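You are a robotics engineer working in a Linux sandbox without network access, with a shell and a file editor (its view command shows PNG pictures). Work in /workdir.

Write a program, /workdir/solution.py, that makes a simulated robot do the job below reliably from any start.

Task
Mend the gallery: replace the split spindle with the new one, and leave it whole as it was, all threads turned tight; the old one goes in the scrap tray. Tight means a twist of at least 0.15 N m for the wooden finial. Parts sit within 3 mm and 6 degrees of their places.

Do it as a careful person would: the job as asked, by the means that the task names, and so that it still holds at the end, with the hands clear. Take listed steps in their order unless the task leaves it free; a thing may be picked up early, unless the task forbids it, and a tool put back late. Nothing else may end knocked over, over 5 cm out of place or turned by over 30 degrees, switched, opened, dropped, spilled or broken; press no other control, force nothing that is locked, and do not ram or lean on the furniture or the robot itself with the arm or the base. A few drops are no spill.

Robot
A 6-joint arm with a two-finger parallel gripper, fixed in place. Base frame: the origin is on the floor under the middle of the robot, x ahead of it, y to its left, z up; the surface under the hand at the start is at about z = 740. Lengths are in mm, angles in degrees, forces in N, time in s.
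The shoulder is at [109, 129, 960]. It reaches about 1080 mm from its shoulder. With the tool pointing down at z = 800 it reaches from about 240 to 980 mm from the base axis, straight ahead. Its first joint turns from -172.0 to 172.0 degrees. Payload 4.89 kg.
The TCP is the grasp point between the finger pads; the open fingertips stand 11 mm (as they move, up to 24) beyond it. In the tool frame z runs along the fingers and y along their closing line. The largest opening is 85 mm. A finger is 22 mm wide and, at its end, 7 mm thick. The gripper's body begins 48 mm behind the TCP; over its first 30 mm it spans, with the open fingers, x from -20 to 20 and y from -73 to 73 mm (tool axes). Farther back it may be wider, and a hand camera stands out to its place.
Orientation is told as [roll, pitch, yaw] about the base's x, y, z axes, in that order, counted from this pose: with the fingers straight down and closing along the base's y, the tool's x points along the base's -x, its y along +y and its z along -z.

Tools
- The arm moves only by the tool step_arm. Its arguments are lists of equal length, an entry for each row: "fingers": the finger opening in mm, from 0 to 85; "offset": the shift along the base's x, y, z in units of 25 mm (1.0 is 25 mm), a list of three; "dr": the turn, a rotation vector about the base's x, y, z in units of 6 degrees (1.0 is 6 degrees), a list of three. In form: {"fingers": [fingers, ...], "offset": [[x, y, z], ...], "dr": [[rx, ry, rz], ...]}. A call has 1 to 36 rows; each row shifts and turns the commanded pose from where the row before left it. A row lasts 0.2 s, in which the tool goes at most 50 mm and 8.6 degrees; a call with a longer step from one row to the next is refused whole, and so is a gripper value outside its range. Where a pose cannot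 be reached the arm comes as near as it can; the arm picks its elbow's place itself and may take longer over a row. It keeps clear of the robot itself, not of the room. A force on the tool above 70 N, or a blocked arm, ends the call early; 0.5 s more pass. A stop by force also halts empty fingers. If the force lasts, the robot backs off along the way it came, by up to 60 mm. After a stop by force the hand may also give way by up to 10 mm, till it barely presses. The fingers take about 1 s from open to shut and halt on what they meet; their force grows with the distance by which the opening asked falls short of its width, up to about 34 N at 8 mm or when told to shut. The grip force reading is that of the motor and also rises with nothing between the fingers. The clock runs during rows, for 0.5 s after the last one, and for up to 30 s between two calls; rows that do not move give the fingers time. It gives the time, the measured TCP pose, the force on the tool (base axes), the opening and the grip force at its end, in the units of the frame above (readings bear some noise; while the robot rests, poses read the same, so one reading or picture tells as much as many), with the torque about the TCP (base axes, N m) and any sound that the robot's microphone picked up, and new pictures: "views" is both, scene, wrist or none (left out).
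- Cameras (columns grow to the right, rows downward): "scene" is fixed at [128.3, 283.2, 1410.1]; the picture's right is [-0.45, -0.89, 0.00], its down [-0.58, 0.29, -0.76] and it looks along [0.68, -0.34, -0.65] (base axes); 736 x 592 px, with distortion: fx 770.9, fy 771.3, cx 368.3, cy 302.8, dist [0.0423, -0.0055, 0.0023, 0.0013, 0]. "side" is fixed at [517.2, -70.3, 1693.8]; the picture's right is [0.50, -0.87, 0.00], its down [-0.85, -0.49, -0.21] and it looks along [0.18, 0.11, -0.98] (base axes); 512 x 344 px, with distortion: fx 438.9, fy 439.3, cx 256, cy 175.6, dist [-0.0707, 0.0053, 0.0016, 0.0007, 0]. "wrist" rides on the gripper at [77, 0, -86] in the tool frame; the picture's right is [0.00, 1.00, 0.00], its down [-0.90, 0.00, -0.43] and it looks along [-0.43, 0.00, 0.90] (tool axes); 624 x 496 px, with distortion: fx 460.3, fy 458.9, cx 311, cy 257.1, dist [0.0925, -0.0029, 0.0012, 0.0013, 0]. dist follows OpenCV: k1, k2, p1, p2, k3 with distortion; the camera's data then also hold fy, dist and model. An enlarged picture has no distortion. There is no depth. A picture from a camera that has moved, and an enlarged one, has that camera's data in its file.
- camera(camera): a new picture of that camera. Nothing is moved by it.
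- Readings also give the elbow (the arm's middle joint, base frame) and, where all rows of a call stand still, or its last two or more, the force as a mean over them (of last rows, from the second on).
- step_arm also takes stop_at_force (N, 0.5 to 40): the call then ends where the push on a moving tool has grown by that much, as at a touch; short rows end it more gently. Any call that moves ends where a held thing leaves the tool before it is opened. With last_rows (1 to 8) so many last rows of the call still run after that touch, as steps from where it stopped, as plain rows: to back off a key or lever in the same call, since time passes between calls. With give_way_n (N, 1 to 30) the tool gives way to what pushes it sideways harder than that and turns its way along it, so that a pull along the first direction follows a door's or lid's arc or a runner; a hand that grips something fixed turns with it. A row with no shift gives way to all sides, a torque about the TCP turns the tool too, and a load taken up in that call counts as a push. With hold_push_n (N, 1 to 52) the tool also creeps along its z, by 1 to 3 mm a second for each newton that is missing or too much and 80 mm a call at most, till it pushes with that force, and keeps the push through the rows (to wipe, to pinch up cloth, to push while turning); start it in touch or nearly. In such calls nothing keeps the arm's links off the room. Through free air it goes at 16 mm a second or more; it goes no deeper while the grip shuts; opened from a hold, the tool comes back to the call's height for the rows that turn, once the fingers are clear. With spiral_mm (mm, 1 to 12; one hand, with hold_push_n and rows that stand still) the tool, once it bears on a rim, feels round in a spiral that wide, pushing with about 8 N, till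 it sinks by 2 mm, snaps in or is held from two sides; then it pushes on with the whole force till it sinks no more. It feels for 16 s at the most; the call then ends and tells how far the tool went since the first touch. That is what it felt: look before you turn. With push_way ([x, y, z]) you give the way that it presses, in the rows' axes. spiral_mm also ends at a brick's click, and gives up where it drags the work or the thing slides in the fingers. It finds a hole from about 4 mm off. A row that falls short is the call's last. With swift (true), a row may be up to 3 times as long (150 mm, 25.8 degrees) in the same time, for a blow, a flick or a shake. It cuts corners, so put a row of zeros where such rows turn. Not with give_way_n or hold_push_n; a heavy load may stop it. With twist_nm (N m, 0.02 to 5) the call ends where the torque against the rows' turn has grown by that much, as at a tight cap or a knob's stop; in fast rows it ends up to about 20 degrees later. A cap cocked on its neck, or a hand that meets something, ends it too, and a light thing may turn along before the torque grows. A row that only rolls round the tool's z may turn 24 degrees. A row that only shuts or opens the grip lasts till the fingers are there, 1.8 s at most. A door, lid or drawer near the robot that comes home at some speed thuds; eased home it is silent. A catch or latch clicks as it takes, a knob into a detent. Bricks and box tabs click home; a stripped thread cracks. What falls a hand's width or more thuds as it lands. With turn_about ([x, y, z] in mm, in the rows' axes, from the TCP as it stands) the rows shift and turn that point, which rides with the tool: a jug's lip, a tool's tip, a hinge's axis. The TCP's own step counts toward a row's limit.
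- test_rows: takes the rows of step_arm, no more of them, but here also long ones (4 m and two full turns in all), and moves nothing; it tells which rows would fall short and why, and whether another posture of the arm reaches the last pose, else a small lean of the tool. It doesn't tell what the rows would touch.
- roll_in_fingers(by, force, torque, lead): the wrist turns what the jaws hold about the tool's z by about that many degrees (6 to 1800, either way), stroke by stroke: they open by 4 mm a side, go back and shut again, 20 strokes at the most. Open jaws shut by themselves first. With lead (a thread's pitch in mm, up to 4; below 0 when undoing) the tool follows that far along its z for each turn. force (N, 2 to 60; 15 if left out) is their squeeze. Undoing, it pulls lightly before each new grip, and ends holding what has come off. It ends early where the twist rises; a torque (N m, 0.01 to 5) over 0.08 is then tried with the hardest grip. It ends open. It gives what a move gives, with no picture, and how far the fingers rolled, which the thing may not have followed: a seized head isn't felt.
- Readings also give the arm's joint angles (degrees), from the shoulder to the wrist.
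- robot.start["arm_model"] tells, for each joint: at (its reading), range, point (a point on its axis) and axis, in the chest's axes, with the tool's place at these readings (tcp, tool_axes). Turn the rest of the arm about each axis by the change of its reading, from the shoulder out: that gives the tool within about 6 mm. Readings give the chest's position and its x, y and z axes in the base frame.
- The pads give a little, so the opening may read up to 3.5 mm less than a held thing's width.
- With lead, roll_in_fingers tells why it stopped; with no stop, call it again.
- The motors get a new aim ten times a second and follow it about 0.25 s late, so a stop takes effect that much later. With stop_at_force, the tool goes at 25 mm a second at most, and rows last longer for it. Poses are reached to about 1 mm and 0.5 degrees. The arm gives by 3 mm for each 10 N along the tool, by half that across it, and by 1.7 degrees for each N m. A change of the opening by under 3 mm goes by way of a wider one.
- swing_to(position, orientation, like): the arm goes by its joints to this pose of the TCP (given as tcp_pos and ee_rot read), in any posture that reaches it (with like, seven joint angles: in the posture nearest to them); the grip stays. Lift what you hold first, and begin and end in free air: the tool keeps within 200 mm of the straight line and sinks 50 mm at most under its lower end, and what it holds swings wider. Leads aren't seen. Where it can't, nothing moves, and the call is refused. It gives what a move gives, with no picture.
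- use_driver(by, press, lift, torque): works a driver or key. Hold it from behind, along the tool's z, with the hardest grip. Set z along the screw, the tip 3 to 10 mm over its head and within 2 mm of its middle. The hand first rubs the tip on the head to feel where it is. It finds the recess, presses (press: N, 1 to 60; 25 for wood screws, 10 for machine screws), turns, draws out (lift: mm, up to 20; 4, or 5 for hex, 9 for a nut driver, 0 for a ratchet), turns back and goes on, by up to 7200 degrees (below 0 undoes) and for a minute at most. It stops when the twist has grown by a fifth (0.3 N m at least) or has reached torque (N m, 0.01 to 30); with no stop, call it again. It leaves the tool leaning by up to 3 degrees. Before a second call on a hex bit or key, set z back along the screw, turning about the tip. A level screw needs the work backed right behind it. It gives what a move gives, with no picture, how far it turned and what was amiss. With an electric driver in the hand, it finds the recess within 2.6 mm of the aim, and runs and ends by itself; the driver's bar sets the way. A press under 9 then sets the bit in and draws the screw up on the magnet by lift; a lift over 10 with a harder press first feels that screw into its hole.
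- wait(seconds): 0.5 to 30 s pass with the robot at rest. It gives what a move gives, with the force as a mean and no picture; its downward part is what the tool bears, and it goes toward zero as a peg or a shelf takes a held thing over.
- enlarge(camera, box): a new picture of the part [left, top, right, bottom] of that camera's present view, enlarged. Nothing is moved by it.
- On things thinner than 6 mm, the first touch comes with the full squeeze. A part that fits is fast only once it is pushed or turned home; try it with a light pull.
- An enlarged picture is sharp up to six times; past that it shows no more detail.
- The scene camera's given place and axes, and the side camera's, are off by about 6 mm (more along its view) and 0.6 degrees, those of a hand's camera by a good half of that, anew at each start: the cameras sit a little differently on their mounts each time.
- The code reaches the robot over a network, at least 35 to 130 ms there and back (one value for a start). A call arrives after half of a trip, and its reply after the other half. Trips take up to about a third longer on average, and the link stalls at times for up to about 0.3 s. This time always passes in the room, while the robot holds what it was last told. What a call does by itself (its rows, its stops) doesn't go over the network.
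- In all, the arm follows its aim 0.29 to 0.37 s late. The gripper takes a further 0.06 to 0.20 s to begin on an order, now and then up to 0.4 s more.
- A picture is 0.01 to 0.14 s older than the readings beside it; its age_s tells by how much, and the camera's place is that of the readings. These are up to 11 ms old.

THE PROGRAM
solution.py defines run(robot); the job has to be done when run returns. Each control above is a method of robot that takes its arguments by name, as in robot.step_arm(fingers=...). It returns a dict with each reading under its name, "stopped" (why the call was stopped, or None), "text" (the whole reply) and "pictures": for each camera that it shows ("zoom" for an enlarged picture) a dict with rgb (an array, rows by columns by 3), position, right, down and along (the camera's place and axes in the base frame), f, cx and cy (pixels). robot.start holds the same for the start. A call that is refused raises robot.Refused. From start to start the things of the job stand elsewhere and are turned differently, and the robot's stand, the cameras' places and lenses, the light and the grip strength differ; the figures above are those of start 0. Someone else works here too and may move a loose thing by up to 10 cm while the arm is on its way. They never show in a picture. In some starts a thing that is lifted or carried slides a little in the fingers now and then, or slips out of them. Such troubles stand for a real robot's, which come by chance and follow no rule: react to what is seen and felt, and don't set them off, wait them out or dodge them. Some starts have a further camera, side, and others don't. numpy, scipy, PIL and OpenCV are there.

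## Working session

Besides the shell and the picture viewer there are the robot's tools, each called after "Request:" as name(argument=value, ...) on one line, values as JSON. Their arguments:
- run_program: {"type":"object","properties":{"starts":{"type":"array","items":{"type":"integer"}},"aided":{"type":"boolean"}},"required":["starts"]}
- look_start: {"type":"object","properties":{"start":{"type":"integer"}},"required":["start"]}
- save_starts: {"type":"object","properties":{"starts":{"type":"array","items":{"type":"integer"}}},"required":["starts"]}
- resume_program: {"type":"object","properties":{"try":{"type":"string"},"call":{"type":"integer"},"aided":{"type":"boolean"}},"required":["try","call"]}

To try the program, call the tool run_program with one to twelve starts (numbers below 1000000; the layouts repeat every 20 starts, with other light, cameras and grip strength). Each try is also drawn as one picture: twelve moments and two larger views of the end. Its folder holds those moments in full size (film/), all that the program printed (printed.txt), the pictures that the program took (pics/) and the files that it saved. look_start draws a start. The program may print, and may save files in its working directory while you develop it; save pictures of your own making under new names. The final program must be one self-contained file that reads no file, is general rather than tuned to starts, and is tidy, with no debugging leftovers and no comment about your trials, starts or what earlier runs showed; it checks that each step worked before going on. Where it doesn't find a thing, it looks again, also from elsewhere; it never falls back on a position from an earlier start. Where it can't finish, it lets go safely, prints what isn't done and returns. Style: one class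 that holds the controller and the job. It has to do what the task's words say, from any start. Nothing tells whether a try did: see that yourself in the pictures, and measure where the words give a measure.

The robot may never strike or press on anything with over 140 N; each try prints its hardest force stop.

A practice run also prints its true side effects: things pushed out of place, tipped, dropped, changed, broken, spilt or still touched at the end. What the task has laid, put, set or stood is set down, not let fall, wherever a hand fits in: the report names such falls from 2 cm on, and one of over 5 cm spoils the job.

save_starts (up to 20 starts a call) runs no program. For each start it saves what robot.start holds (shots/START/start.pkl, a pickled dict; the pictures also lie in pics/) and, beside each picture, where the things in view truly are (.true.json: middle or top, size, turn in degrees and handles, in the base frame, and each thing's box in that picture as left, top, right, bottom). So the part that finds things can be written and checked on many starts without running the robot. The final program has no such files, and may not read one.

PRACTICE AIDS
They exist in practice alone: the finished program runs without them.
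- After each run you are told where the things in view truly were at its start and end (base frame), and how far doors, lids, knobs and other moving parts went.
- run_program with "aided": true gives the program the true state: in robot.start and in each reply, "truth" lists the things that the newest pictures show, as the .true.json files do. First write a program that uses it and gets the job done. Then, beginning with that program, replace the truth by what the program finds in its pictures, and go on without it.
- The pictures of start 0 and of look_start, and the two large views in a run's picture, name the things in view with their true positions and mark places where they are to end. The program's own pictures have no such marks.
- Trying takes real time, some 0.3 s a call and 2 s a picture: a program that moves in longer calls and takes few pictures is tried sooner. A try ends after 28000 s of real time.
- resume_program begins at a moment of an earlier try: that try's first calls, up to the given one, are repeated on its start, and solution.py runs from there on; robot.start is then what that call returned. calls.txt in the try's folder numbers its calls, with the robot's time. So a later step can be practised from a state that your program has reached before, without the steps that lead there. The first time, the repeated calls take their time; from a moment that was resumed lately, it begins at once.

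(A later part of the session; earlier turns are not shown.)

```bash
cd /workdir; cat src/d_motion.py
```

```text
# ----------------------------------------------------------------- the job

class GalleryMender:
    """Drives the robot through the repair. A step that goes wrong raises RuntimeError."""

    def __init__(self, robot):
        self.robot = robot
        self.reading = robot.start
        self.shoulder = (np.array(robot.start["chest position"], float)
                         + np.array(robot.start["arm_model"]["point"][0]) @ np.array(robot.start["chest axes"]))
        self.start, self.aim = self.hand(), self.hand()
        self.doubt = np.array([1.0, 1.0, 1.0, 0.1, 0.1, 0.1])
        self.fingers = float(np.clip(robot.start["opening"], 0, 85))
        self.span = 0.0
        self.mount = inv(self.aim) @ camera_of(robot.start["pictures"]["wrist"])
        self.gallery = self.tray = self.table = self.held = self.in_hand = None
        self.rail = self.old = self.new = None
        self.finials, self.parts, self.fixed_wood, self.fixtures = [], [], [], []

    # ---- moving

    def hand(self):
        roll, pitch, yaw = self.reading["ee_rot"]
        return pose(self.reading["tcp_pos"], yaw, pitch, roll)

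    def force(self):
        return np.array(self.reading.get("mean force") or self.reading["force"], float)

    def note(self, reply, noise, unknown):
        """Take in a reply and bring the estimate of the commanded pose up to date.

        Rows count from the commanded pose, which the readings show only with noise and with the
        arm's give. unknown marks the axes along which the call has left it at an unknown place.
        """
        self.reading = reply
        hand = self.hand()
        give = 0.15 * (self.force() + hand[:3, 2] * (self.force() @ hand[:3, 2]))
        error = np.concatenate([hand[:3, 3] - give - self.aim[:3, 3], turn_between(self.aim, hand)])
        noise = np.array([noise] * 3 + [0.3] * 3)
        self.doubt += np.where(unknown | (np.abs(error) > 4 * noise + 1.5), 1e6, 0.001)
        gain = self.doubt / (self.doubt + noise ** 2)
        self.doubt *= 1 - gain
        point = self.aim[:3, 3] + (gain * error)[:3]
        self.aim = nudge(np.concatenate([STILL, (gain * error)[3:]])) @ self.aim
        self.aim[:3, 3] = point
        if self.held is not None:
            self.held.pose = hand @ self.in_hand
            if reply["opening"] < self.span - 7 or "left the tool" in (reply["stopped"] or ""):
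                part, self.held = self.held, None
                part.state = "lost"
                raise RuntimeError(f"the {part.name} slipped from the fingers")

    def send(self, poses, **options):
        """Run rows through these poses. Returns why they were stopped, or None."""
        for done in range(0, len(poses), 36):
            rows = [self.aim] + poses[done:done + 36]
            shifts = np.array([b[:3, 3] - a[:3, 3] for a, b in zip(rows, rows[1:])])
            turns = np.array([turn_between(a, b) for a, b in zip(rows, rows[1:])])
            reply = self.robot.step_arm(fingers=[self.fingers] * len(shifts),
                                        offset=(shifts / 25).round(5).tolist(),
                                        dr=(turns / 6).round(5).tolist(), **options)
            steps = np.abs(np.hstack([shifts, turns])).max(0)
            speed = norm(steps[:3])
            unknown = (steps > 0.3) & bool(reply["stopped"]) | ("hold_push_n" in options)
            self.aim = rows[-1].copy()
            self.note(reply, 0.5 + speed / 20 if speed > 0.3 else 1.5, unknown)
            if reply["stopped"]:
                return reply["stopped"]
        return None

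    def way(self, start, goal, speed):
        """Poses from one to the other that keep within the arm's reach and the last joint's range."""
        rolls = [roll_of(self.shoulder, hand) for hand in (start, goal)]
        lean = np.degrees(np.arccos(min(start[:3, 2] @ goal[:3, 2], 1.0)))
        fewest = int(max(norm(goal[:3, 3] - start[:3, 3]) / speed, np.hypot(rolls[1] - rolls[0], lean) / 8)) + 1
        for count in range(fewest, 3 * fewest + 9):
            poses = [start]
            for share in np.linspace(0, 1, count + 1)[1:]:
                blend = (1 - share) * start + share * goal
                hand = hand_at(self.shoulder, blend[:3, 3], blend[:3, 2], np.interp(share, (0, 1), rolls))
                poses.append(drawn_in(self.shoulder, hand))
            if all(norm(turn_between(a, b)) < 8.3 and norm(a[:3, 3] - b[:3, 3]) < 49
                   for a, b in zip(poses, poses[1:])):
                return poses[1:]
        raise RuntimeError("the arm can't go that way")

    def move(self, goal, speed=45.0, rest=0, **options):
        """A straight move through free air."""
        poses = self.way(self.aim, goal, speed)
        stopped = self.send(poses + poses[-1:] * rest, **options)
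        if stopped or norm(self.aim[:3, 3] - poses[-1][:3, 3]) > 8:
            raise RuntimeError(f"a move fell short: {stopped}")

    def rise(self, by, speed=20.0, **options):
        self.move(shifted(self.aim, by * UP), speed, **options)

    def touch(self, depth, force):
        """Go down until something is felt; True if it was."""
        return bool(self.send(self.way(self.aim, shifted(self.aim, -depth * UP), 3.0), stop_at_force=force))

    def roll(self, by, step=23.9, **options):
        count = int(np.ceil(abs(by) / step))
        return self.send([self.aim @ pose(yaw=by * (k + 1) / count) for k in range(count)], **options)

    def set_fingers(self, opening):
        self.fingers = float(opening)
        self.send([self.aim])

    def open_fingers(self):
        self.set_fingers(self.span + PLAY)

    def press(self, force, spiral):
        """Push down and feel round until the held part has sunk into its place."""
        self.send([self.aim] * 5, hold_push_n=force, spiral_mm=spiral, push_way=[0, 0, -1])

    # ---- keeping clear

    def obstacles(self, but=None):
        boxes = self.fixtures + [bounds(part.shape, part.pose) for part in self.parts
                                 if part is not but and part.state in ("placed", "loose")]
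        if self.tray is not None:
            x, y, z = TRAY_SIZE
            walls = [block((-x, x), (side * y, side * (y - 6)), (0, z)) for side in (-1, 1)]
            walls += [block((side * x, side * (x - 6)), (-y, y), (0, z)) for side in (-1, 1)]
            boxes += [bounds(wall, self.tray) for wall in walls]
        return boxes

    def body(self, hand, opening, laden=True):
        """Points that fill the hand and what it holds."""
        points = hand_points(self.shoulder, hand, opening)
        if self.held is None or not laden:
            return points
        return np.vstack([points, apply(hand @ self.in_hand, self.held.filling)])

    def clearance(self, hand, opening, boxes, backs=WAY_IN, laden=True):
        """How far the hand stays from the obstacles on its way in to a pose; 0 if it can't go there."""
        if tilt_of(hand) > MOST_LEAN or not in_reach(self.shoulder, hand):
            return 0.0
        gap = 999.0 * (hand_points(self.shoulder, hand, opening)[:, 2].min() > TABLE_Z - 1)
        for back in backs:
            if gap > 0:
                gap = min(gap, distance(self.body(backed(hand, back), opening, laden), boxes))
        return gap

    def leaflet(self, foot=45):
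        """The room that the leaflet may take: it leans back from somewhere behind the gallery."""
        return [bounds(block((-500, 600), (0, 300), (0, 300)), self.gallery @ pose((0, foot, 0), roll=-26))]

    def travel(self, goal, rest=0):
        """Go up as far as need be, across, and down to the goal."""
        boxes = self.obstacles() + self.leaflet()
        lowest = max(self.aim[2, 3], goal[2, 3])
        opening = max(self.fingers, self.reading["opening"])
        best = (-1.0, None, None)
        for height in np.arange(lowest, max(lowest, TABLE_Z + 380) + 1, 15):
            start, end = (drawn_in(self.shoulder, shifted(hand, (height - hand[2, 3]) * UP))
                          for hand in (self.aim, goal))
            points = np.vstack([self.body(hand, opening) for hand in [start] + self.way(start, end, 15)])
            best = max(best, (min(distance(points, boxes), points[:, 2].min() - TABLE_Z), start, end), key=first)
            if best[0] > 14:
                break
        gap, start, end = best
        if gap < 3:
            raise RuntimeError("no free way for the hand")
        speed = 45.0 if self.held is None else 30.0
        for stop in [hand for hand, low in ((start, self.aim), (end, goal)) if hand[2, 3] > low[2, 3] + 1] + [goal]:
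            points = np.vstack([self.body(hand, opening) for hand in self.way(self.aim, stop, 15)])
            guard = {"stop_at_force": 15} if distance(points, boxes) < 8 else {}
            self.move(stop, 5 if guard else speed, rest if stop is goal else 0, **guard)

    # ---- looking

    def look(self):
        view = make_view(self.robot.camera(camera="wrist")["pictures"]["wrist"], self.hand() @ self.mount)
        view.hidden |= silhouette(view, finger_shape(self.reading["opening"]), self.hand())
        return view

    def look_from(self, hand):
        if self.held is None:
            self.fingers = 85.0
        self.travel(hand, rest=1)
        return self.look()

    def fixed_views(self):
        for name in self.robot.start["pictures"]:
            if name != "wrist":
                picture = self.robot.camera(camera=name)["pictures"][name]
                yield make_view(picture, camera_of(picture))

    def lookout(self, point, height, aside):
        """A pose of the hand from which its camera looks down on a point of the table."""
        boxes = self.obstacles() + self.leaflet()
        facing, outward = bearing(self.gallery[:, 1]), bearing(point - self.shoulder)
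        for yaw, back, pitch in ((facing, 0, 0), (facing, 50, 0), (outward, 50, 0), (facing, 110, -15),
                                 (outward, 110, -15), (facing, 190, -30), (outward, 190, -30)):
            hand = pose((point[0], point[1], TABLE_Z + height), yaw) @ pose(np.add(aside, (-back, 0, 0)), pitch=pitch)
            if self.clearance(hand, 85, boxes, backs=[0]) > 14:
                return hand
        return None

    def views_of(self, points, height, asides=(STILL,)):
        for point in points:
            for aside in asides:
                hand = self.lookout(point, height, aside)
                if hand is not None:
                    yield self.look_from(hand)

    def sweep(self, near):
        """Points from above which the whole work place is seen, the nearest first."""
        return sorted(apply(self.gallery, lattice((-160, 70, 300), (-130, 10), [0])), key=lambda p: norm(p - near))

    def wood_around(self, part):
        return self.fixed_wood + [piece for other in self.parts if other is not part and other.state != "lost"
                                  for piece in placed(other.shape, other.pose)]
```

```bash
cd /workdir; sed -n 1,330p src/e_job.py
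```

```text
    # ---- finding things

    def rough_gallery(self):
        """The gallery's place from the fixed cameras, or else from a sweep with the wrist camera."""
        centres, yaws = around((0, 0, TABLE_Z), 1100, 8), np.arange(0, 180, 4)
        for turn in (0, 30, -30, 60, -60, 90, -90):
            hand = pose(yaw=turn) @ shifted(self.start, max(TABLE_Z + 335 - self.start[2, 3], 0) * UP)
            if not in_reach(self.shoulder, hand):
                continue
            self.move(hand, rest=1)
            frame, quality = max((spot_gallery(view, centres, yaws) for view in [*self.fixed_views(), self.look()]),
                                 key=second)
            if quality > 0.55:
                return frame
        raise RuntimeError("the gallery is not to be seen")

    def survey(self):
        """Find the gallery, calibrate the wrist camera on it and note what stands around."""
        self.fingers = 85.0
        self.move(shifted(self.aim, max(TABLE_Z + 335 - self.aim[2, 3], 0) * UP))
        rough = self.rough_gallery()
        views = []
        for hand in SURVEY:
            if in_reach(self.shoulder, rough @ hand):
                self.move(rough @ hand, rest=1)
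                views.append(self.look())
                if len(views) == 1:
                    rough, quality = spot_gallery(views[0], around(rough[:3, 3], 60, 3),
                                                  bearing(rough[:, 0]) + np.arange(-6, 7, 2))
                    if quality < 0.4:
                        raise RuntimeError("the gallery is not where it seemed to be")
        camera = views[0].pose
        gallery, share = fit(views, GALLERY, rough, (10, 10, 3, 0, 0, 2), (24, 12, 6, 3, 2.5),
                             mount_spread=(5, 5, 10, 0.6, 0.6, 0.6))
        if share < 0.7:
            raise RuntimeError("the views of the gallery disagree")
        self.mount = self.mount @ inv(camera) @ views[0].pose
        self.gallery = gallery
        self.take_stock(self.split_slot(views))
        self.table = self.map_table(views + list(self.views_of([apply(gallery, (250, -100, 0))], 300)))
        self.find_spare(views[:1])
        self.find_tray()

    def spindle_shades(self, views):
        """How light each slot's spindle is, compared with the others."""
        shades = []
        for x in SLOTS:
            points = apply(self.gallery, lattice((x - 3.5, x + 3.5), [0], SLOT_Z + np.r_[26:44:2, 66:74:2]))
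            values = np.concatenate([sample(np.where(view.hidden, np.nan, view.light), project(view, points), np.nan)
                                     for view in views if view.pose[2, 2] > -0.6])
            shades.append(np.nanmedian(values))
        return np.array(shades) - np.median(shades)

    def split_slot(self, views):
        shades = self.spindle_shades(views)
        if not shades.min() < -0.4:
            raise RuntimeError("no spindle looks split")
        return SLOTS[shades.argmin()]

    def take_stock(self, slot):
        gallery = self.gallery
        self.finials = [new_part(f"{side} finial", FINIAL_KIND, gallery @ pose((x, 0, FINIAL_Z)))
                        for side, x in zip(("left", "right"), POSTS)]
        self.rail = new_part("hand rail", RAIL_KIND, gallery @ pose((0, 0, RAIL_Z)))
        self.old = new_part("split spindle", SPINDLE_KIND, gallery @ pose((slot, 0, SLOT_Z)), dark=True)
        self.new = new_part("new spindle", SPINDLE_KIND, self.old.home)
        self.new.state = "lost"
        self.parts = self.finials + [self.rail, self.old, self.new]
        sound = [placed(SPINDLE, pose((x, 0, SLOT_Z))) for x in SLOTS if x != slot]
        self.fixed_wood = placed(FRAME + sum(sound, []), gallery)
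        self.fixtures = [bounds(shape, gallery) for shape in sound + [
            block((-156, 156), (-42, 42), (0, 10)), block((-146, 146), (-19, 19), (0, 30)),
            *(block((x - 11, x + 11), (-11, 11), (0, RAIL_Z)) for x in POSTS),
            *(block((x - 3, x + 3), (-3, 3), (0, STUD_TOP)) for x in POSTS)]]

    def map_table(self, views):
        """The outline of the table in front of the gallery, and which of its cells are bare."""
        xs, ys = np.arange(-400, 600, 5.0), np.arange(-400, 60, 5.0)
        points = apply(self.gallery, lattice(xs, ys, [0]))
        bare = np.any([sample(bare_table(view, self.gallery, True), project(view, points)) > 0.9
                       for view in views if view.pose[2, 2] < -0.7], 0).reshape(len(xs), len(ys))
        wide = cv2.morphologyEx(bare.astype(np.uint8), cv2.MORPH_OPEN, np.ones((8, 8), np.uint8))
        if wide.sum() < 200:
            raise RuntimeError("no free table is to be seen")
        return cv2.convexHull(points[wide.ravel() > 0, :2].astype(np.float32))

    def on_table(self, points):
        """How far within the outline of the table all the points lie."""
        return min(cv2.pointPolygonTest(self.table, point[:2].tolist(), True) for point in points)

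    def find_spare(self, views):
        self.locate(self.new, views)
        x, y, z = self.new.pose[:3, 3]
        if tilt_of(self.new.pose) < 12:
            self.fixtures.append(bounds(block((-28, 28), (-28, 28), (0, z - TABLE_Z + TENON)),
                                        pose((x, y, TABLE_Z), bearing(self.gallery[:, 0]))))

    def tray_places(self):
        """Where to look for the tray, and from how high: where it was, where it seems to be, everywhere."""
        if self.tray is not None:
            yield self.tray[:3, 3], 190
        for view in self.fixed_views():
            yield spot_tray(view, self.gallery)[0][:3, 3], 260
        for point in self.sweep(self.hand()[:3, 3]):
            yield point, 260

    def find_tray(self):
        for point, height in self.tray_places():
            for _ in range(3):
                view = next(self.views_of([point], height), None)
                if view is None:
                    break
                if self.held is not None:
                    view.hidden |= grown(silhouette(view, self.held.shape, self.held.pose), 8)
                frame, quality = spot_tray(view, self.gallery)
                if quality < 0.42:
                    break
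                if norm(frame[:3, 3] - point) < 30:
                    self.tray = frame
                    return
                point = frame[:3, 3]
        raise RuntimeError("the scrap tray is not to be seen")

    def locate(self, part, seen=()):
        """Find a loose part: at its last known place first, then all over the work place."""
        last = apply(part.pose, part.middle)
        others = self.wood_around(part)
        on_end = part.shape is RAIL and abs(part.pose[2, 0]) > 0.9
        if part.state == "loose" and (on_end or self.measure(part, part.pose, others)):
            return
        if not seen and norm((part.pose - part.home)[:2, 3]) < 40 and self.measure(part, part.home, others):
            return
        part.state, unlikely = "lost", []
        for view in chain(seen, self.views_of([last] + self.sweep(last), 290)):
            for quality, guess in spot(view_for(part, view), part, others)[:3]:
                if self.on_table([apply(guess, part.middle)]) < -15:
                    unlikely.append((quality, guess))
                elif self.measure(part, guess, others):
                    return
        if not any(self.measure(part, guess, others) for _, guess in sorted(unlikely, key=first)[:-5:-1]):
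            raise RuntimeError(f"the {part.name} is not to be seen")

    def judge(self, part, views, start, others):
        """How well a part fits the views when it starts from a pose and has to rest on something, and where."""
        frame, share = fit(views, part.shape, start, (8, 8, 8, 8, 8, 8), (14, 8, 4, 2.5), others)
        cover = np.median([overlap(view, part.shape, frame, others) for view in views])
        lowest = apply(frame, np.vstack(part.shape))[:, 2].min() - TABLE_Z
        borne = lowest < 12 or distance(apply(frame, part.filling), self.obstacles(but=part)) < 8
        return min(share, cover + 0.2) * (borne and lowest > -6), frame

    def measure(self, part, guess, others):
        """Fit a part to views from above a guess; True if it is there."""
        views = [view_for(part, view) for view in self.views_of([apply(guess, part.middle)], 200, TRIPOD)]
        if len(views) < 2:
            return False
        starts = [guess] + [frame for view in views[1:] for _, frame in spot(view, part, others)[:1]]
        quality, frame = best = max((self.judge(part, views, start, others) for start in starts), key=first)
        if quality < 0.97:
            heading = bearing(frame[:, 0 if part.shape is RAIL else 2])
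            starts = [shifted(posture, apply(frame, part.middle) * (1, 1, 0)) for posture in postures(part, heading)]
            quality, frame = max(best, *(self.judge(part, views, start, others) for start in starts), key=first)
        if quality < 0.72:
            return False
        if tilt_of(frame) < 5:
            frame = fit(views, part.shape, pose(frame[:3, 3], bearing(frame[:, 0])), (3, 3, 2, 0, 0, 2),
                        (3, 2.5), others)[0]
        if part.shape is RAIL:
            face_up, face_down = sorted((frame, frame @ pose((0, 0, 14), roll=180)), key=tilt_of)
            depths = np.array([hole_depth(view, face_up, x) for view in views for x in SLOTS])
            frame = face_down if np.sum(depths > 0.3) > np.sum(depths < 0.3) else face_up
        part.pose, part.state = frame, "loose"
        return True

    # ---- taking and setting down

    def come_down(self, part, hand, width):
        """Bring the open fingers round a part, the last stretch by feel, and see that it is still there."""
        self.span = width
        self.open_fingers()
        self.travel(backed(hand, 45), rest=1)
        loose = part.state == "loose"
        there = not loose or overlap(view_for(part, self.look()), part.shape, part.pose, self.wood_around(part)) > 0.5
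        if there:
            self.move(backed(hand, 25), 10)
            self.move(hand, 5, stop_at_force=8)
        if there and part.shape is RAIL and tilt_of(part.pose) < 12 and part.pose[2, 3] < TABLE_Z + 50:
            view = self.look()
            there = not any(max(hole_depth(view, part.pose, x + off) for off in (-2, 0, 2)) < 0.27 for x in POSTS)
        if not there:
            part.state = "lost"
            raise RuntimeError(f"the {part.name} has been moved")

    def close_on(self, part):
        self.set_fingers(0)
        if self.reading["grasp_force"] < 15:
            self.set_fingers(0)
        if abs(self.reading["opening"] - self.span) > 3.5:
            self.open_fingers()
            raise RuntimeError(f"the fingers missed the {part.name}")

    def hold(self, part, hand):
        self.held, self.in_hand, part.state = part, inv(hand), "held"

    def best_grip(self, part):
        """The most useful way to take a part that has room; None if there is none."""
        behind = apply(inv(self.gallery) @ part.pose, part.middle)[1] > 0
        for foot in (45, 70, 100, 140) if behind else (45,):
            boxes = self.obstacles(but=part) + self.leaflet(foot)
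            for ways in grips(part, part.pose):
                best = (2.0, None)
                for frame, grip in ways:
                    best = max(best, (self.clearance(frame @ grip.hand, grip.width + PLAY, boxes), (frame, grip)),
                               key=first)
                    if best[0] > 6:
                        break
                if best[1] is not None:
                    return best[1]
        return None

    def pick(self, part, frame, grip):
        self.come_down(part, frame @ grip.hand, grip.width)
        self.close_on(part)
        felt = (inv(frame @ grip.hand) @ self.hand())[:3, 3]
        self.hold(part, grip.hand @ pose(felt * (1, 0, 1)))
        self.move(backed(self.aim, TENON + 5 if part.shape is SPINDLE else 25), 4, stop_at_force=15)

    def strokes(self, part, boxes):
        """Level shifts that would bring a part into the open, each after the room that it gains."""
        filling = apply(part.pose, part.filling)
        for heading in bearing(self.gallery[:, 0]) + np.arange(0, 360, 15):
            way = pose(yaw=heading)[:3, 0]
            gain, length = max((min(2 * distance(filling + length / 2 * way, boxes),
                                    distance(filling + length * way, boxes)), length) for length in (16, 23, 30, 45))
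            if gain > 3 and self.on_table(apply(part.pose, corners_of(part.shape)) + 2 * length * way) > 0:
                yield gain, length * way

    def draw_out(self, part):
        """Draw a part out of a tight place with the tip of the shut fingers, from behind it or from on top."""
        boxes, options = self.obstacles(but=part) + self.leaflet(70), []
        for gain, stroke in self.strokes(part, boxes):
            ahead = pose(apply(part.pose, part.middle), bearing(stroke))
            local = apply(inv(ahead) @ part.pose, part.filling)
            rear, _, top = np.abs(local[np.abs(local[:, 1]) < 12]).max(0)
            for (edge, merit), lean, (turn, half) in product((((-rear - 2, 0, top - 2), 12), ((7, 0, top + 1), 0)),
                                                             (0, 12, 25, 40), ((0, 11), (180, 11), (90, 7), (-90, 7))):
                hand = ahead @ pose(edge, pitch=lean) @ pose((-half, 0, fingertip(0)), turn)
                if all(self.clearance(shifted(hand, by), 0, boxes) > 1 for by in (STILL, stroke)):
                    options.append((min(gain, 30) + merit - lean / 6, hand, stroke, top))
        if not options:
            raise RuntimeError(f"there is no room to take the {part.name}")
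        _, hand, stroke, top = max(options, key=first)
        self.set_fingers(0)
        self.travel(shifted(hand, 25 * UP))
        self.touch(23 + top, 2)
        self.send(self.way(self.aim, shifted(self.aim, stroke), 3), stop_at_force=12)
        self.rise(40, 8)

    def check_grip(self):
        """See whether the held part has slid or tipped between the fingers, and allow for it."""
        part, hand = self.held, self.hand()
        spread = (0, 1, 6, 0, 4, 0) if part.shape is RAIL else (1.5, 1, 6, 0, 3, 0)
        frame, share = fit([view_for(part, self.look())], part.shape, part.pose, spread, (16, 8, 4, 3),
                           self.wood_around(part), hand)
        ends = apply(frame, corners_of(part.shape)) - apply(part.pose, corners_of(part.shape))
        if share > 0.6 and norm(ends, axis=1).max() > 3:
            part.pose, self.in_hand = frame, inv(hand) @ frame

    def let_go(self):
        part, self.held = self.held, None
        part.state = "loose"
        self.open_fingers()
        self.rise(45, 12)

    def parking_place(self, part, grip, opening, taken):
        """The best pose at which a part can rest in front of the gallery and be taken again, or None."""
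        facing, home = bearing(self.gallery[:, 0]), apply(inv(self.gallery), part.home[:3, 3])
        rest = next((rest for rest in part.rests if tilt_of(resting(part, 0, *rest) @ grip) < MOST_LEAN - 3), (0, 0))
        if part.shape is RAIL:
            facing += 180 * round(wrap(bearing(part.pose[:, 0]) - facing) / 180)
            turns = [(turn, abs(turn) / (4 if rest[0] else 1)) for turn in range(-180, 180, 10)]
        else:
            turns = [((-90 if rest[0] else 90) + turn, abs(turn) / 9) for turn in range(-180, 180, 45)]
        spots = lattice(np.arange(-160, 400, 10), np.arange(-180, -50, 10), [0])
        costs = np.abs(spots[:, 0] - home[0]) / 2 + np.abs(spots[:, 1] - (-80 if part.shape is RAIL else -130))
        ranked = sorted((cost + extra, k, turn) for k, cost in enumerate(costs) for turn, extra in turns)
        frames = {turn: resting(part, facing + turn, *rest) for turn, _ in turns}
        corners, boxes = corners_of(part.shape), self.obstacles(but=part) + self.leaflet()
        taken = taken + boxes + [bounds(block(*((-size, size) for size in TRAY_SIZE)), self.tray)]
        best = (0, None)
        for _, k, turn in ranked:
            frame = shifted(frames[turn], apply(self.gallery, spots[k]) * (1, 1, 0))
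            room = self.on_table(apply(frame, corners)) + (6 if part.shape is RAIL else -11)
            if room > best[0]:
                room = min(room, distance(apply(frame, part.filling), taken))
            if room > best[0]:
                room = min(room, 1.4 * self.clearance(shifted(frame @ grip, 2 * UP), opening, boxes))
            if room > 14 and any(self.clearance(spun @ again.hand, opening, boxes, laden=False) > 8
                                 for spun, again in next(grips(part, frame))[:4]):
                return frame
            best = max(best, (min(room, 14), frame), key=first)
        return best[1]

    def park(self, part, keep_free=()):
        """Set the held part down on a free bit of table."""
        taken = list(keep_free)
        if part is not self.rail and self.rail.state == "placed" and self.new.state != "placed":
            grip = next(grips(self.rail, self.rail.pose))[0][1]
            kept = self.parking_place(self.rail, grip.hand, grip.width + PLAY, [])
            if kept is not None:
                taken += [bounds(block((-132, 132), (-20, 20), (0, 14)), kept),
                          bounds(block((-70, 0), (-50, 50), (0, 14)), kept)]
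        for _ in range(4):
            frame = self.parking_place(part, inv(self.in_hand), self.span + PLAY, taken)
            if frame is None:
                break
            self.travel(shifted(frame @ inv(self.in_hand), 40 * UP), rest=1)
            self.check_grip()
            hand = frame @ inv(self.in_hand)
            self.move(shifted(hand, 35 * UP), 15)
            if self.touch(55, 3) and self.hand()[2, 3] < hand[2, 3] + 16:
                return self.let_go()
            self.rise(hand[2, 3] + 50 - self.aim[2, 3])
            taken.append(bounds(part.shape, frame))
        raise RuntimeError(f"there is no place to set the {part.name} down")

    def make_room(self, part):
        """Set aside a loose neighbour that hems a part in, or else draw the part out."""
        points = apply(part.pose, part.filling)
        for other in self.parts:
            if other is not part and other.state == "loose" and distance(points, [bounds(other.shape, other.pose)]) < 35:
```

```bash
cd /workdir; sed -n 331,800p src/e_job.py
```

```text
                self.locate(other)
                way = self.best_grip(other)
                if way is not None:
                    self.pick(other, *way)
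                    return self.park(other, [bounds([corners_of(part.shape) + 40 * side for side in (-1, 1)], part.pose)])
        return self.draw_out(part)

    def held_well(self, part):
        """Whether the present grip lets a part go where it belongs."""
        grip = inv(self.in_hand)
        if part.shape is FINIAL:
            return tilt_of(grip) < 3 and norm(grip[:2, 3]) < 1.5
        if part.shape is RAIL:
            return tilt_of(grip) < 8 and abs(grip[0, 3]) < 70
        return 35 < tilt_of(grip) < 145 if part.dark else tilt_of(grip) < 55 and grip[2, 3] > 70

    def fetch(self, part):
        """Get a part into the hand; if need be, set it down and take it anew till it is held well."""
        if self.held is not None and self.held is not part:
            self.park(self.held)
        if part.state == "placed" and part.shape is FINIAL:
            return self.unscrew(part)
        for _ in range(8):
            if part.state != "held":
                if part.state != "placed":
                    self.locate(part)
                way = self.best_grip(part)
                if way is None:
                    self.make_room(part)
                    continue
                self.pick(part, *way)
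                self.check_grip()
            if self.held_well(part):
                return None
            self.park(part)
        raise RuntimeError(f"the {part.name} can't be taken the right way")

    # ---- the threads

    def over_post(self, finial, height, roll):
        return hand_at(self.shoulder, finial.home[:3, 3] + height * UP, UP, roll)

    def comes_free(self):
        """Pull lightly on the gripped finial; if the thread holds it, go back."""
        start = self.aim.copy()
        for lift in (3, 2, 2, 3):
            self.send([shifted(self.aim, lift * UP)] * 3)
            if self.force()[2] < -3.5:
                self.move(start, 5)
                return False
        return True

    def strong_roll(self, **options):
        reply = self.robot.roll_in_fingers(**options)
        self.fingers = float(np.clip(reply["opening"], 0, 85))
        self.note(reply, 0.5, np.ones(6, bool))
        return reply["stopped"] or ""

    def unscrew(self, finial):
        height = 29 + THREAD_TURNS * THREAD_PITCH
        start = self.over_post(finial, height, STROKE / 2)
        self.come_down(finial, start, finial.width)
        turns = 0.0
        for _ in range(14):
            self.close_on(finial)
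            before = self.hand()[2, 3]
            self.roll(STROKE)
            followed = self.hand()[2, 3] - before > 0.4 * THREAD_PITCH
            if self.comes_free():
                self.hold(finial, pose((0, 0, 29)))
                return self.rise(12, 6)
            turns += followed * STROKE / 360
            self.open_fingers()
            if turns == 0:
                self.roll(-STROKE / 2)
                self.strong_roll(by=-60, force=60, lead=-THREAD_PITCH)
                self.open_fingers()
                self.move(start)
            else:
                self.roll(-STROKE)
        raise RuntimeError(f"the {finial.name} doesn't come off")

    def start_thread(self, finial):
        """Set the held finial on its stud and turn it until the thread holds it."""
        above = self.over_post(finial, inv(self.in_hand)[2, 3] + STUD_TOP - FINIAL_Z + 14, -STROKE / 2)
        self.travel(shifted(above, 8 * UP))
        for spiral in (3, 4, 5):
            self.move(above, 4)
            if not self.touch(20, 4):
                break
            self.press(6, spiral)
            self.roll(-STROKE + 20, 20, hold_push_n=5)
            if not self.comes_free():
                self.held, finial.state, finial.pose = None, "placed", finial.home
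                return
            self.rise(8, 4)
        self.rise(15, 4)
        self.park(finial)
        raise RuntimeError(f"the thread of the {finial.name} doesn't catch")

    def screw_on(self, finial):
        self.fetch(finial)
        self.start_thread(finial)
        start = self.over_post(finial, 29 + THREAD_TURNS * THREAD_PITCH, -STROKE / 2)
        for _ in range(10):
            self.open_fingers()
            self.roll(roll_of(self.shoulder, self.aim) + STROKE / 2)
            if norm(self.aim[:3, 3] - start[:3, 3]) > 0.3:
                self.move(start, 2)
            self.close_on(finial)
            if self.roll(-STROKE, twist_nm=0.08):
                break
        self.open_fingers()
        self.roll(roll_of(self.shoulder, self.aim))
        self.move(self.over_post(finial, 30, 0), 3)
        if not any("twist" in self.strong_roll(by=360, force=20, torque=TIGHT, lead=THREAD_PITCH) for _ in range(3)):
            raise RuntimeError(f"the {finial.name} doesn't come tight")
        self.set_fingers(40)
        self.rise(45, 15)
        self.check_home(finial)

    # ---- the steps

    def front_views(self, xs):
        return [self.look_from(self.gallery @ pose((x, -100, 150), 90, -45)) for x in xs]

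    def check_home(self, part):
        """See that a part sits in its place in the gallery."""
        x = apply(inv(self.gallery), part.home[:3, 3])[0]
        views = self.front_views((-70, 70) if part.shape is RAIL else (x - 40, x + 40))
        frame, share = fit(views, part.shape, part.home, (3, 3, 4, 0, 3, 0), (12, 6, 3, 2.5),
                           self.wood_around(part), self.gallery)
        corners = corners_of(part.shape)
        off = apply(frame, corners) - apply(part.home, corners)
        if share < 0.5 or norm(off, axis=1).max() > 3 or off[:, 2].max() > 1.5:
            if part.shape is not FINIAL:
                part.state = "lost"
            raise RuntimeError(f"the {part.name} doesn't sit in its place")
        part.pose, part.state = part.home, "placed"

    def take_off(self, part):
        if self.held is None:
            self.find_tray()
        self.fetch(part)
        self.park(part)

    def in_tray(self, part):
        self.locate(part)
        self.find_tray()
        return np.all(np.abs(apply(inv(self.tray) @ part.pose, [(0, 0, 0), (0, 0, 92)])) < TRAY_SIZE)

    def scrap(self, part):
        """Lay the split spindle in the tray, unless it is seen to lie there."""
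        if part.state == "loose" and self.in_tray(part):
            return
        self.fetch(part)
        self.find_tray()
        grip, boxes = inv(self.in_hand), self.obstacles() + self.leaflet()
        front, options = bearing(-self.gallery[:, 1]), []
        for turn in (-90, 90):
            for skew in (0, 12, -12, 24, -24):
                for back in (0, 10, -10):
                    for pitch in (90, 75, 105):
                        yaw = bearing(self.tray[:, 0]) + turn + skew
                        frame = pose(self.tray[:3, 3], yaw, pitch) @ pose((0, 0, -46 - back))
                        low = apply(frame, part.filling)[:, 2].min()
                        frame = shifted(frame, (TABLE_Z + TRAY_FLOOR + 5 - low) * UP)
                        gap = self.clearance(frame @ grip, self.span + PLAY, boxes)
                        options.append((min(gap, 12) - abs(wrap(yaw - front)) / 90 - abs(90 - pitch) / 3, gap, frame))
        _, gap, frame = max(options, key=first)
        if gap <= 0:
            raise RuntimeError("there is no room to reach into the tray")
        self.travel(shifted(frame @ grip, 45 * UP))
        self.move(shifted(frame @ grip, 25 * UP), 10)
        if not self.touch(40, 3) or self.hand()[2, 3] > (frame @ grip)[2, 3] + 8:
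            raise RuntimeError("the tray's floor is not where it was seen")
        self.let_go()
        if not self.in_tray(part):
            raise RuntimeError("the split spindle isn't in the tray")

    def take_out(self, part):
        """Scrap the split spindle; once it is out of its hole, the repair can go on even if that fails."""
        self.attempt(f"lay the {part.name} in the tray", self.scrap, part)
        if norm((part.pose - part.home)[:3, 3]) < 5:
            raise RuntimeError(f"the {part.name} is still in its place")

    def put_home(self, part):
        """Set the new spindle in its hole, or the hand rail on its studs."""
        self.fetch(part)
        grip, boxes = inv(self.in_hand), self.obstacles(but=part) + self.leaflet()
        if part.shape is SPINDLE:
            depth, turns = TENON, (90, 75, 105, 0, 180)
        else:
            depth = STUD_TOP - RAIL_Z
            turns = sorted((0, 180), key=lambda turn: -(part.home @ pose(yaw=turn))[:3, 0] @ part.pose[:3, 0])
        frame = next((frame for frame in (part.home @ pose(yaw=turn) for turn in turns)
                      if in_reach(self.shoulder, frame @ grip)
                      and distance(hand_points(self.shoulder, frame @ grip, self.span + PLAY), boxes) > 0), None)
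        if frame is None:
            raise RuntimeError(f"there is no room to set the {part.name} in")
        self.travel(shifted(frame @ grip, (depth + 25) * UP), rest=1)
        self.check_grip()
        hand = frame @ inv(self.in_hand)
        for spiral in (3, 5, 7):
            self.move(shifted(hand, (depth + 12) * UP), 4)
            self.touch(depth + 20, 5)
            for _ in range(2):
                if self.hand()[2, 3] > hand[2, 3] + 3:
                    self.press(8, spiral)
            if self.hand()[2, 3] < hand[2, 3] + 4:
                self.send([self.aim] * 5, hold_push_n=6, push_way=[0, 0, -1])
                self.let_go()
                return self.check_home(part)
            self.rise(hand[2, 3] + depth + 12 - self.aim[2, 3], 4)
        self.rise(15)
        self.park(part)
        raise RuntimeError(f"the {part.name} doesn't go in")

    # ---- the whole

    def back_off(self):
        """After a trouble: free the fingers if they carry nothing, and go up a little."""
        try:
            if self.held is None:
                self.set_fingers(min(max(self.reading["opening"] + 12, 26), 85))
            if self.aim[2, 3] < TABLE_Z + 200:
                self.rise(40, 5, stop_at_force=20)
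        except (RuntimeError, self.robot.Refused) as trouble:
            print(f"While backing off: {trouble}")

    def attempt(self, name, step, *arguments):
        for _ in range(5):
            try:
                step(*arguments)
                return True
            except (RuntimeError, self.robot.Refused) as trouble:
                print(f"{name}: {trouble}")
                self.back_off()
        return False

    def withdraw(self):
        if self.held is not None and not self.attempt("Empty the hand", self.park, self.held) and self.held is not None:
            self.touch(self.aim[2, 3] - TABLE_Z, 3)
            self.let_go()
        self.look_from(self.gallery @ SURVEY[0])

    def mend(self):
        if not self.attempt("Find the things", self.survey):
            print("Not done: nothing was changed, as the things weren't found.")
            return
        chain_of_steps = [(f"take off the {part.name}", self.take_off, part) for part in self.finials + [self.rail]]
        chain_of_steps += [("take out the split spindle", self.take_out, self.old),
                           ("set the new spindle in", self.put_home, self.new),
                           ("put the hand rail back", self.put_home, self.rail)]
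        last_steps = [(f"screw on the {part.name}", self.screw_on, part) for part in self.finials]
        last_steps += [("have the split spindle in the tray", self.scrap, self.old)]
        while chain_of_steps and self.attempt(*chain_of_steps[0]):
            chain_of_steps.pop(0)
        undone = chain_of_steps + [step for step in last_steps if chain_of_steps or not self.attempt(*step)]
        self.attempt("Withdraw", self.withdraw)
        print("Not done: " + "; ".join(step[0] for step in undone) if undone else "The gallery is mended.")


def run(robot):
    GalleryMender(robot).mend()
```

```bash
cd /workdir; cat src/c_vision.py
```

```text
# ------------------------------------------------------------------ vision

def camera_of(picture):
    camera = np.eye(4)
    camera[:3] = np.column_stack([picture[key] for key in ("right", "down", "along", "position")])
    camera[:3, :3] = Rotation.from_matrix(camera[:3, :3]).as_matrix()
    return camera


def make_view(picture, camera):
    """An undistorted picture, its colours relative to the grey around, and the camera's pose."""
    rgb = picture["rgb"].astype(np.float32)
    lens = np.array([[picture["f"], 0, picture["cx"]],
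                     [0, picture.get("fy", picture["f"]), picture["cy"]], [0, 0, 1]], float)
    hidden = np.zeros(rgb.shape[:2], np.uint8)
    if picture.get("dist") is not None:
        maps = cv2.initUndistortRectifyMap(lens, np.array(picture["dist"], float), None, lens,
                                           rgb.shape[1::-1], cv2.CV_32FC1)
        rgb = cv2.remap(rgb, *maps, cv2.INTER_CUBIC, borderMode=cv2.BORDER_REPLICATE).clip(0, 255)
        hidden = cv2.remap(hidden, *maps, cv2.INTER_NEAREST, borderValue=1)
    hidden[:2] = hidden[-2:] = hidden[:, :2] = hidden[:, -2:] = 1

    rgb = cv2.GaussianBlur(rgb, (0, 0), 0.8)
    logs = np.log(rgb + 5)
    warm, red = logs[..., 0] - logs[..., 2], logs[..., 0] - logs[..., 1]
    dull = (warm < 0.5) & (rgb[..., 1] >= np.percentile(rgb[..., 1][warm < 0.5], 60))
    cast = np.median(warm[dull])
    return SimpleNamespace(
        lens=lens, pose=camera, hidden=hidden, rgb=rgb, wood=warm - cast > 0.58,
        warm=warm - cast, red=red - np.median(red[dull]),
        light=logs[..., 1] - np.median(logs[..., 1][dull]),
        chroma=rgb[..., 0] - np.float32(np.exp(cast)) * rgb[..., 2])


def to_pixels(view, local):
    """Pixels of points given in the camera's frame."""
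    depth = np.maximum(local[..., 2:], 1.0)
    return local[..., :2] / depth * np.diag(view.lens)[:2] + view.lens[:2, 2]


def project(view, points):
    return to_pixels(view, apply(inv(view.pose), points))


def on_level(view, pixel, z):
    """Where a pixel's ray meets the height z."""
    ray = view.pose[:3, :3] @ inv(view.lens) @ np.append(pixel, 1.0)
    return view.pose[:3, 3] + ray * (z - view.pose[2, 3]) / min(ray[2], -1e-3)


def sample(image, pixels, outside=0.0):
    """An image's values at any array of pixels."""
    count = pixels.size // 2
    flat = np.zeros((-(-max(count, 1) // 1024) * 1024, 2), np.float32)
    flat[:count] = pixels.reshape(-1, 2).clip(-9, 9000)
    values = cv2.remap(np.asarray(image, np.float32), flat.reshape(-1, 1024, 2), None,
                       cv2.INTER_LINEAR, borderValue=outside)
    return values.ravel()[:count].reshape(pixels.shape[:-1])


def grown(mask, by):
    disc = cv2.getStructuringElement(cv2.MORPH_ELLIPSE, (2 * by + 1, 2 * by + 1))
    return cv2.dilate(mask.astype(np.uint8), disc) > 0


def hulls(view, shape, frame):
    """The corners of each piece's outline, as points of the shape and as pixels."""
    to_camera = inv(view.pose) @ frame
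    for piece in shape:
        local = apply(to_camera, piece)
        if local[:, 2].min() > 5:
            pixels = to_pixels(view, local)
            order = cv2.convexHull(pixels.astype(np.float32), returnPoints=False).ravel()
            yield piece[order], pixels[order]


def silhouette(view, shape, frame=np.eye(4)):
    mask = np.zeros(view.hidden.shape, np.uint8)
    for _, pixels in hulls(view, shape, frame):
        cv2.fillConvexPoly(mask, np.round(pixels * 8).astype(np.int32), 1, shift=3)
    return mask > 0


def outline(view, shape, frame, cover):
    """Points of a shape that lie on its visible outline, with their normals in the picture."""
    points, normals = [np.zeros((0, 3))], [np.zeros((0, 2))]
    for corners, pixels in hulls(view, shape, frame):
        sides = np.roll(pixels, -1, 0) - pixels
        lengths = norm(sides, axis=1) + 1e-6
        ends = np.cumsum(lengths)
        along = np.arange(1.5, min(ends[-1], 9000), 3.0)
        side = np.searchsorted(ends, along)
        back = ((ends[side] - along) / lengths[side])[:, None]
        points.append(corners[side] * back + np.roll(corners, -1, 0)[side] * (1 - back))
        normals.append((sides[:, ::-1] * (1, -1) / lengths[:, None])[side])
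    points, normals = np.vstack(points), np.vstack(normals)
    pixels = project(view, apply(frame, points))
    own = silhouette(view, shape, frame)
    free = sample(cover, pixels, 1) == 0
    for step in (2.0, 4.0):
        free &= sample(own, pixels + step * normals) < 0.3
    return points[free], normals[free]


def wood_edges(view, pixels, normals, reach):
    """The nearest clear step from wood to something else along each normal."""
    steps = np.arange(-reach - 3, reach + 3.1, 0.5)
    rays = pixels[:, None] + steps[:, None] * normals[:, None]
    chroma, warm = sample(view.chroma, rays), sample(view.warm, rays)
    fall = chroma[:, 4:-8] - chroma[:, 8:-4]
    offsets = steps[6:-6]
    fitting = (warm[:, :-12] > 0.5) & (warm[:, 12:] < 0.55) & (sample(view.hidden, rays, 1)[:, 12:] == 0)
    best = np.argmax(fall * fitting * np.exp(-0.5 * (offsets / reach) ** 2), 1)
    near = np.abs(offsets - offsets[best][:, None]) <= 1.5
    rows = np.arange(len(best))
    weights = np.maximum(fall - 0.5 * fall[rows, best][:, None], 0) * near + 1e-9
    found = fitting[rows, best] & (fall[rows, best] > 4)
    return pixels + ((weights @ offsets) / weights.sum(1))[:, None] * normals, found


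def fit(views, shape, start, spread, reaches=(8, 4, 2.5, 2.5), others=(), axes=np.eye(4),
        mount_spread=np.zeros(6)):
    """Fit a shape's outline to the wood in the views.

    spread says how far the shape may be off along and about the axes, mount_spread the same for
    the camera (0 holds that axis). others is the shape of the wood around it. The views take the
    new mount. Returns the pose and the share of the outline that lies on an edge.
    """
    pivot = axes.copy()
    pivot[:3, 3] = apply(start, middle(shape))
    rest = inv(pivot) @ start
    scale = np.concatenate([spread, mount_spread, [1.0]])
    free = scale > 0
    values = np.zeros(13)
    cameras = [view.pose for view in views]
    covers = [grown(view.hidden | silhouette(view, others), 3) for view in views]
    share = 0.0

    def misses(scaled, matches):
        values[free] = scaled * scale[free]
        frame, mount = pivot @ nudge(values[:6]) @ rest, nudge(values[6:12])
        return np.concatenate([
            np.sum((to_pixels(view, apply(inv(camera @ mount) @ frame, points)) - edges) * normals, 1)
            + values[12] for view, camera, (points, normals, edges) in zip(views, cameras, matches)])

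    def costs(scaled, matches, reach):
        miss = misses(scaled, matches)
        return np.concatenate([miss / np.sqrt(1 + (miss / (0.3 * reach)) ** 2), 1.5 * scaled])

    for reach in reaches:
        frame, matches, count = pivot @ nudge(values[:6]) @ rest, [], 0
        for view, cover in zip(views, covers):
            points, normals = outline(view, shape, frame, cover)
            edges, found = wood_edges(view, project(view, apply(frame, points)), normals, reach)
            matches.append((points[found], normals[found], edges[found]))
            count += len(points)
        if sum(len(match[0]) for match in matches) < 12:
            return start, 0.0
        best = least_squares(costs, values[free] / scale[free], args=(matches, reach), max_nfev=25)
        share = np.sum(np.abs(misses(best.x, matches)) < 1.5) / count
        for view, camera in zip(views, cameras):
            view.pose = camera @ nudge(values[6:12])
    return pivot @ nudge(values[:6]) @ rest, share


def overlap(view, shape, frame, others=()):
    """How well a shape's silhouette agrees with the wood at and around it, from 0 to 1."""
    own = silhouette(view, shape, frame)
    margin = int(np.clip(8 * view.lens[0, 0] / norm(frame[:3, 3] - view.pose[:3, 3]), 3, 25))
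    region = grown(own, margin) & ~grown(view.hidden | silhouette(view, others), 2)
    return np.sum(own & view.wood & region) / (np.sum((own | view.wood) & region) + 20)


def match(view, image, probes, weights, centres, yaws, count=1):
    """Scores and poses, well apart and the best first, of weighted probe points on an image."""
    to_camera = inv(view.pose)
    local = apply(to_camera, centres).astype(np.float32)
    table = []
    for yaw in yaws:
        offsets = (probes @ (to_camera @ pose(yaw=yaw))[:3, :3].T).astype(np.float32)
        table.append(sample(image, to_pixels(view, local[:, None] + offsets)) @ weights)
    scores, turns, found = np.max(table, 0), np.argmax(table, 0), []
    while len(found) < count and np.isfinite(scores.max()):
        best = scores.argmax()
        found.append((scores[best], pose(centres[best], yaws[turns[best]])))
        scores[norm(centres - centres[best], axis=1) < 50] = -np.inf
    return found


def around(point, radius, step):
    offsets = np.arange(-radius, radius + 1e-6, step)
    return lattice(offsets, offsets, [0]) + point


def spot_gallery(view, centres, yaws):
    """The gallery's pose as one view shows it, and how sure that is."""
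    wood = np.clip((view.warm - 0.4) / 0.6, 0, 1).astype(np.float32)
    size = view.lens[0, 0] / max(view.pose[2, 3] - TABLE_Z, 150) * 0.8
    thin = cv2.GaussianBlur(wood, (0, 0), 4 * size) - cv2.GaussianBlur(wood, (0, 0), 40 * size)
    centres = centres[sample(thin, project(view, centres + (0, 0, RAIL_Z + 7))) > 0.1]
    if not len(centres):
        return None, 0.0
    probes = np.vstack([lattice(np.linspace(-122, 122, 11), [0], [22, RAIL_Z + 7]),
                        lattice(POSTS, [0], [50, 70, 90, FINIAL_Z + 12, FINIAL_Z + 22])])
    best = (None, 0.0)
    for _, start in match(view, thin, probes, np.ones(len(probes)), centres, yaws, 12):
        frame, share = fit([view], GALLERY, start, (15, 15, 0, 0, 0, 6), (12 * size, 6 * size, 3))
        best = max(best, (frame, share * overlap(view, GALLERY, frame)), key=second)
    frame, quality = best
    if frame is not None and frame[:3, 1] @ frame[:3, 3] < 0:
        frame = frame @ pose(yaw=180)
    return frame, quality


def against_table(view, gallery):
    """Warmth, redness and lightness relative to the table in front of the gallery."""
    pixels = project(view, apply(gallery, solid((-170, 400), (-170, -50), (0, 0), 8)))
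    pixels = pixels[sample(view.hidden, pixels, 1) == 0]
    if len(pixels) < 60:
        return view.warm, view.red, view.light
    light = sample(view.light, pixels)
    pixels = pixels[(light >= np.median(light)) & (sample(view.warm, pixels) < 0.4) | (light == light.max())]
    return [image - np.median(sample(image, pixels)) for image in (view.warm, view.red, view.light)]


def spot_tray(view, gallery):
    """The tray's pose as one view shows it, and how sure that is."""
    warm, _, light = against_table(view, gallery)
    steel = np.clip(-warm / 0.3 - light / 1.2, 0, 1) * (warm < 0.1) * (light < -0.1)
    steel = np.where(view.hidden, 0.3, steel)
    half_x, half_y, height = TRAY_SIZE

    def border(margin, z):
        xs, ys = (-half_x - margin, half_x + margin), (-half_y - margin, half_y + margin)
        return np.vstack([lattice(xs, np.linspace(*ys, 13)[2:-2], [z]), lattice(np.linspace(*xs, 9)[2:-2], ys, [z])])

    inside = np.vstack([border(-3, height - 2), border(-8, 4), border(-25, 4)])
    outside = np.vstack([border(7, height), border(7, 0), border(18, height / 2)])
    probes = np.vstack([inside, outside])
    weights = np.concatenate([np.ones(len(inside)), -np.ones(len(outside))]) / len(inside)
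    centres = apply(gallery, solid((-300, 450), (-260, 160), (0, 0), 10))
    _, frame = match(view, steel, probes, weights, centres, np.arange(0, 180, 10))[0]
    score, frame = match(view, steel, probes, weights, around(frame[:3, 3], 12, 1.5),
                         bearing(frame[:, 0]) + np.arange(-9, 10, 1.5))[0]
    pixels = project(view, apply(frame, probes))
    seen = sample(view.hidden, pixels, 1) == 0
    if seen.mean() < 0.55:
        return frame, 0.0
    values = sample(steel, pixels)
    return frame, values[seen & (weights > 0)].mean() - values[seen & (weights < 0)].mean()


def bare_table(view, gallery, smooth):
    """The mask of what has the table's colour and, if asked, its smoothness."""
    warm, red, light = against_table(view, gallery)
    bare = (warm > -0.11) & (warm < 0.25) & (np.abs(red) < 0.1) & (light > -0.75) & (light < 0.4)
    if smooth:
        grain = np.abs(cv2.GaussianBlur(view.light, (0, 0), 1.5) - cv2.GaussianBlur(view.light, (0, 0), 4))
        bare &= cv2.GaussianBlur(grain, (0, 0), 5) < 0.011
    return bare & ~view.hidden


def hole_depth(view, rail, x):
    """How much less like wood the rail's upper face is at x than round it; nan where it isn't seen."""
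    rims = [apply(rail, lathe([(13.5, radius)] * 2)[0] + (x, 0, 0)) for radius in (1.5, 6.5)]
    inner, outer = (np.median(sample(np.where(view.hidden, np.nan, view.chroma), project(view, rim), np.nan))
                    for rim in rims)
    return 1 - inner / max(outer, 5.0)


def view_for(part, view):
    """The view in which only a part's own colour counts as wood; the split spindle is dark red."""
    if not part.dark:
        return view
    tint = cv2.morphologyEx(view.red - 0.2 * view.warm, cv2.MORPH_CLOSE, np.ones((7, 7), np.uint8))
    return SimpleNamespace(**{**vars(view), "warm": 3.5 * tint, "chroma": 100 * tint, "wood": tint > 0.16})


def settle(view, part, frame, pixel, level):
    """Shift a pose to a height at which the part's silhouette is centred on a pixel."""
    target = on_level(view, pixel, level)
    frame = shifted(frame, target - apply(frame, part.middle))
    own = np.argwhere(silhouette(view, part.shape, frame) & ~view.hidden.astype(bool))
    if norm(target) > 1500 or not len(own):
        return frame, 0
    return shifted(frame, target - on_level(view, own.mean(0)[::-1], level)), len(own)


def spot(view, part, others):
    """Poses at which a view seems to show a loose part, each after its quality, the best first."""
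    loose = view.wood & ~grown(view.hidden | silhouette(view, others), 3)
    _, labels, stats, centres = cv2.connectedComponentsWithStats(loose.astype(np.uint8))
    found = []
    for label in 1 + np.argsort(-stats[1:, cv2.CC_STAT_AREA])[:14]:
        area, pixel = stats[label, cv2.CC_STAT_AREA], centres[label]
        if area < 40:
            break
        long_side = 5 * np.linalg.eigh(np.cov(np.nonzero(labels == label)[::-1]))[1][:, 1]
        heading = bearing(on_level(view, pixel + long_side, TABLE_Z) - on_level(view, pixel - long_side, TABLE_Z))
        options = []
        for posture in postures(part, heading):
            level = apply(posture, part.middle)[2]
            frame, size = settle(view, part, posture, pixel, level)
            if not 0.25 * size < area < 3.5 * size:
                continue
            starts = [(frame, 0)]
            if area > 1.2 * size:
                raised = min((view.pose[2, 3] - level) * (1 - np.sqrt(size / area)), STUD_TOP)
                starts.append((settle(view, part, posture, pixel, level + raised)[0], 15))
            for frame, leeway in starts:
                frame, share = fit([view], part.shape, frame, (8, 8, leeway, 0, 0, 6), (10, 5, 3), others)
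                quality = 0.7 * overlap(view, part.shape, frame, others) + 0.3 * share
                options.append((quality - leeway / 300, frame))
        if options:
            found.append(max(options, key=first))
    return sorted((item for item in found if item[0] > 0.5), key=first, reverse=True)
```

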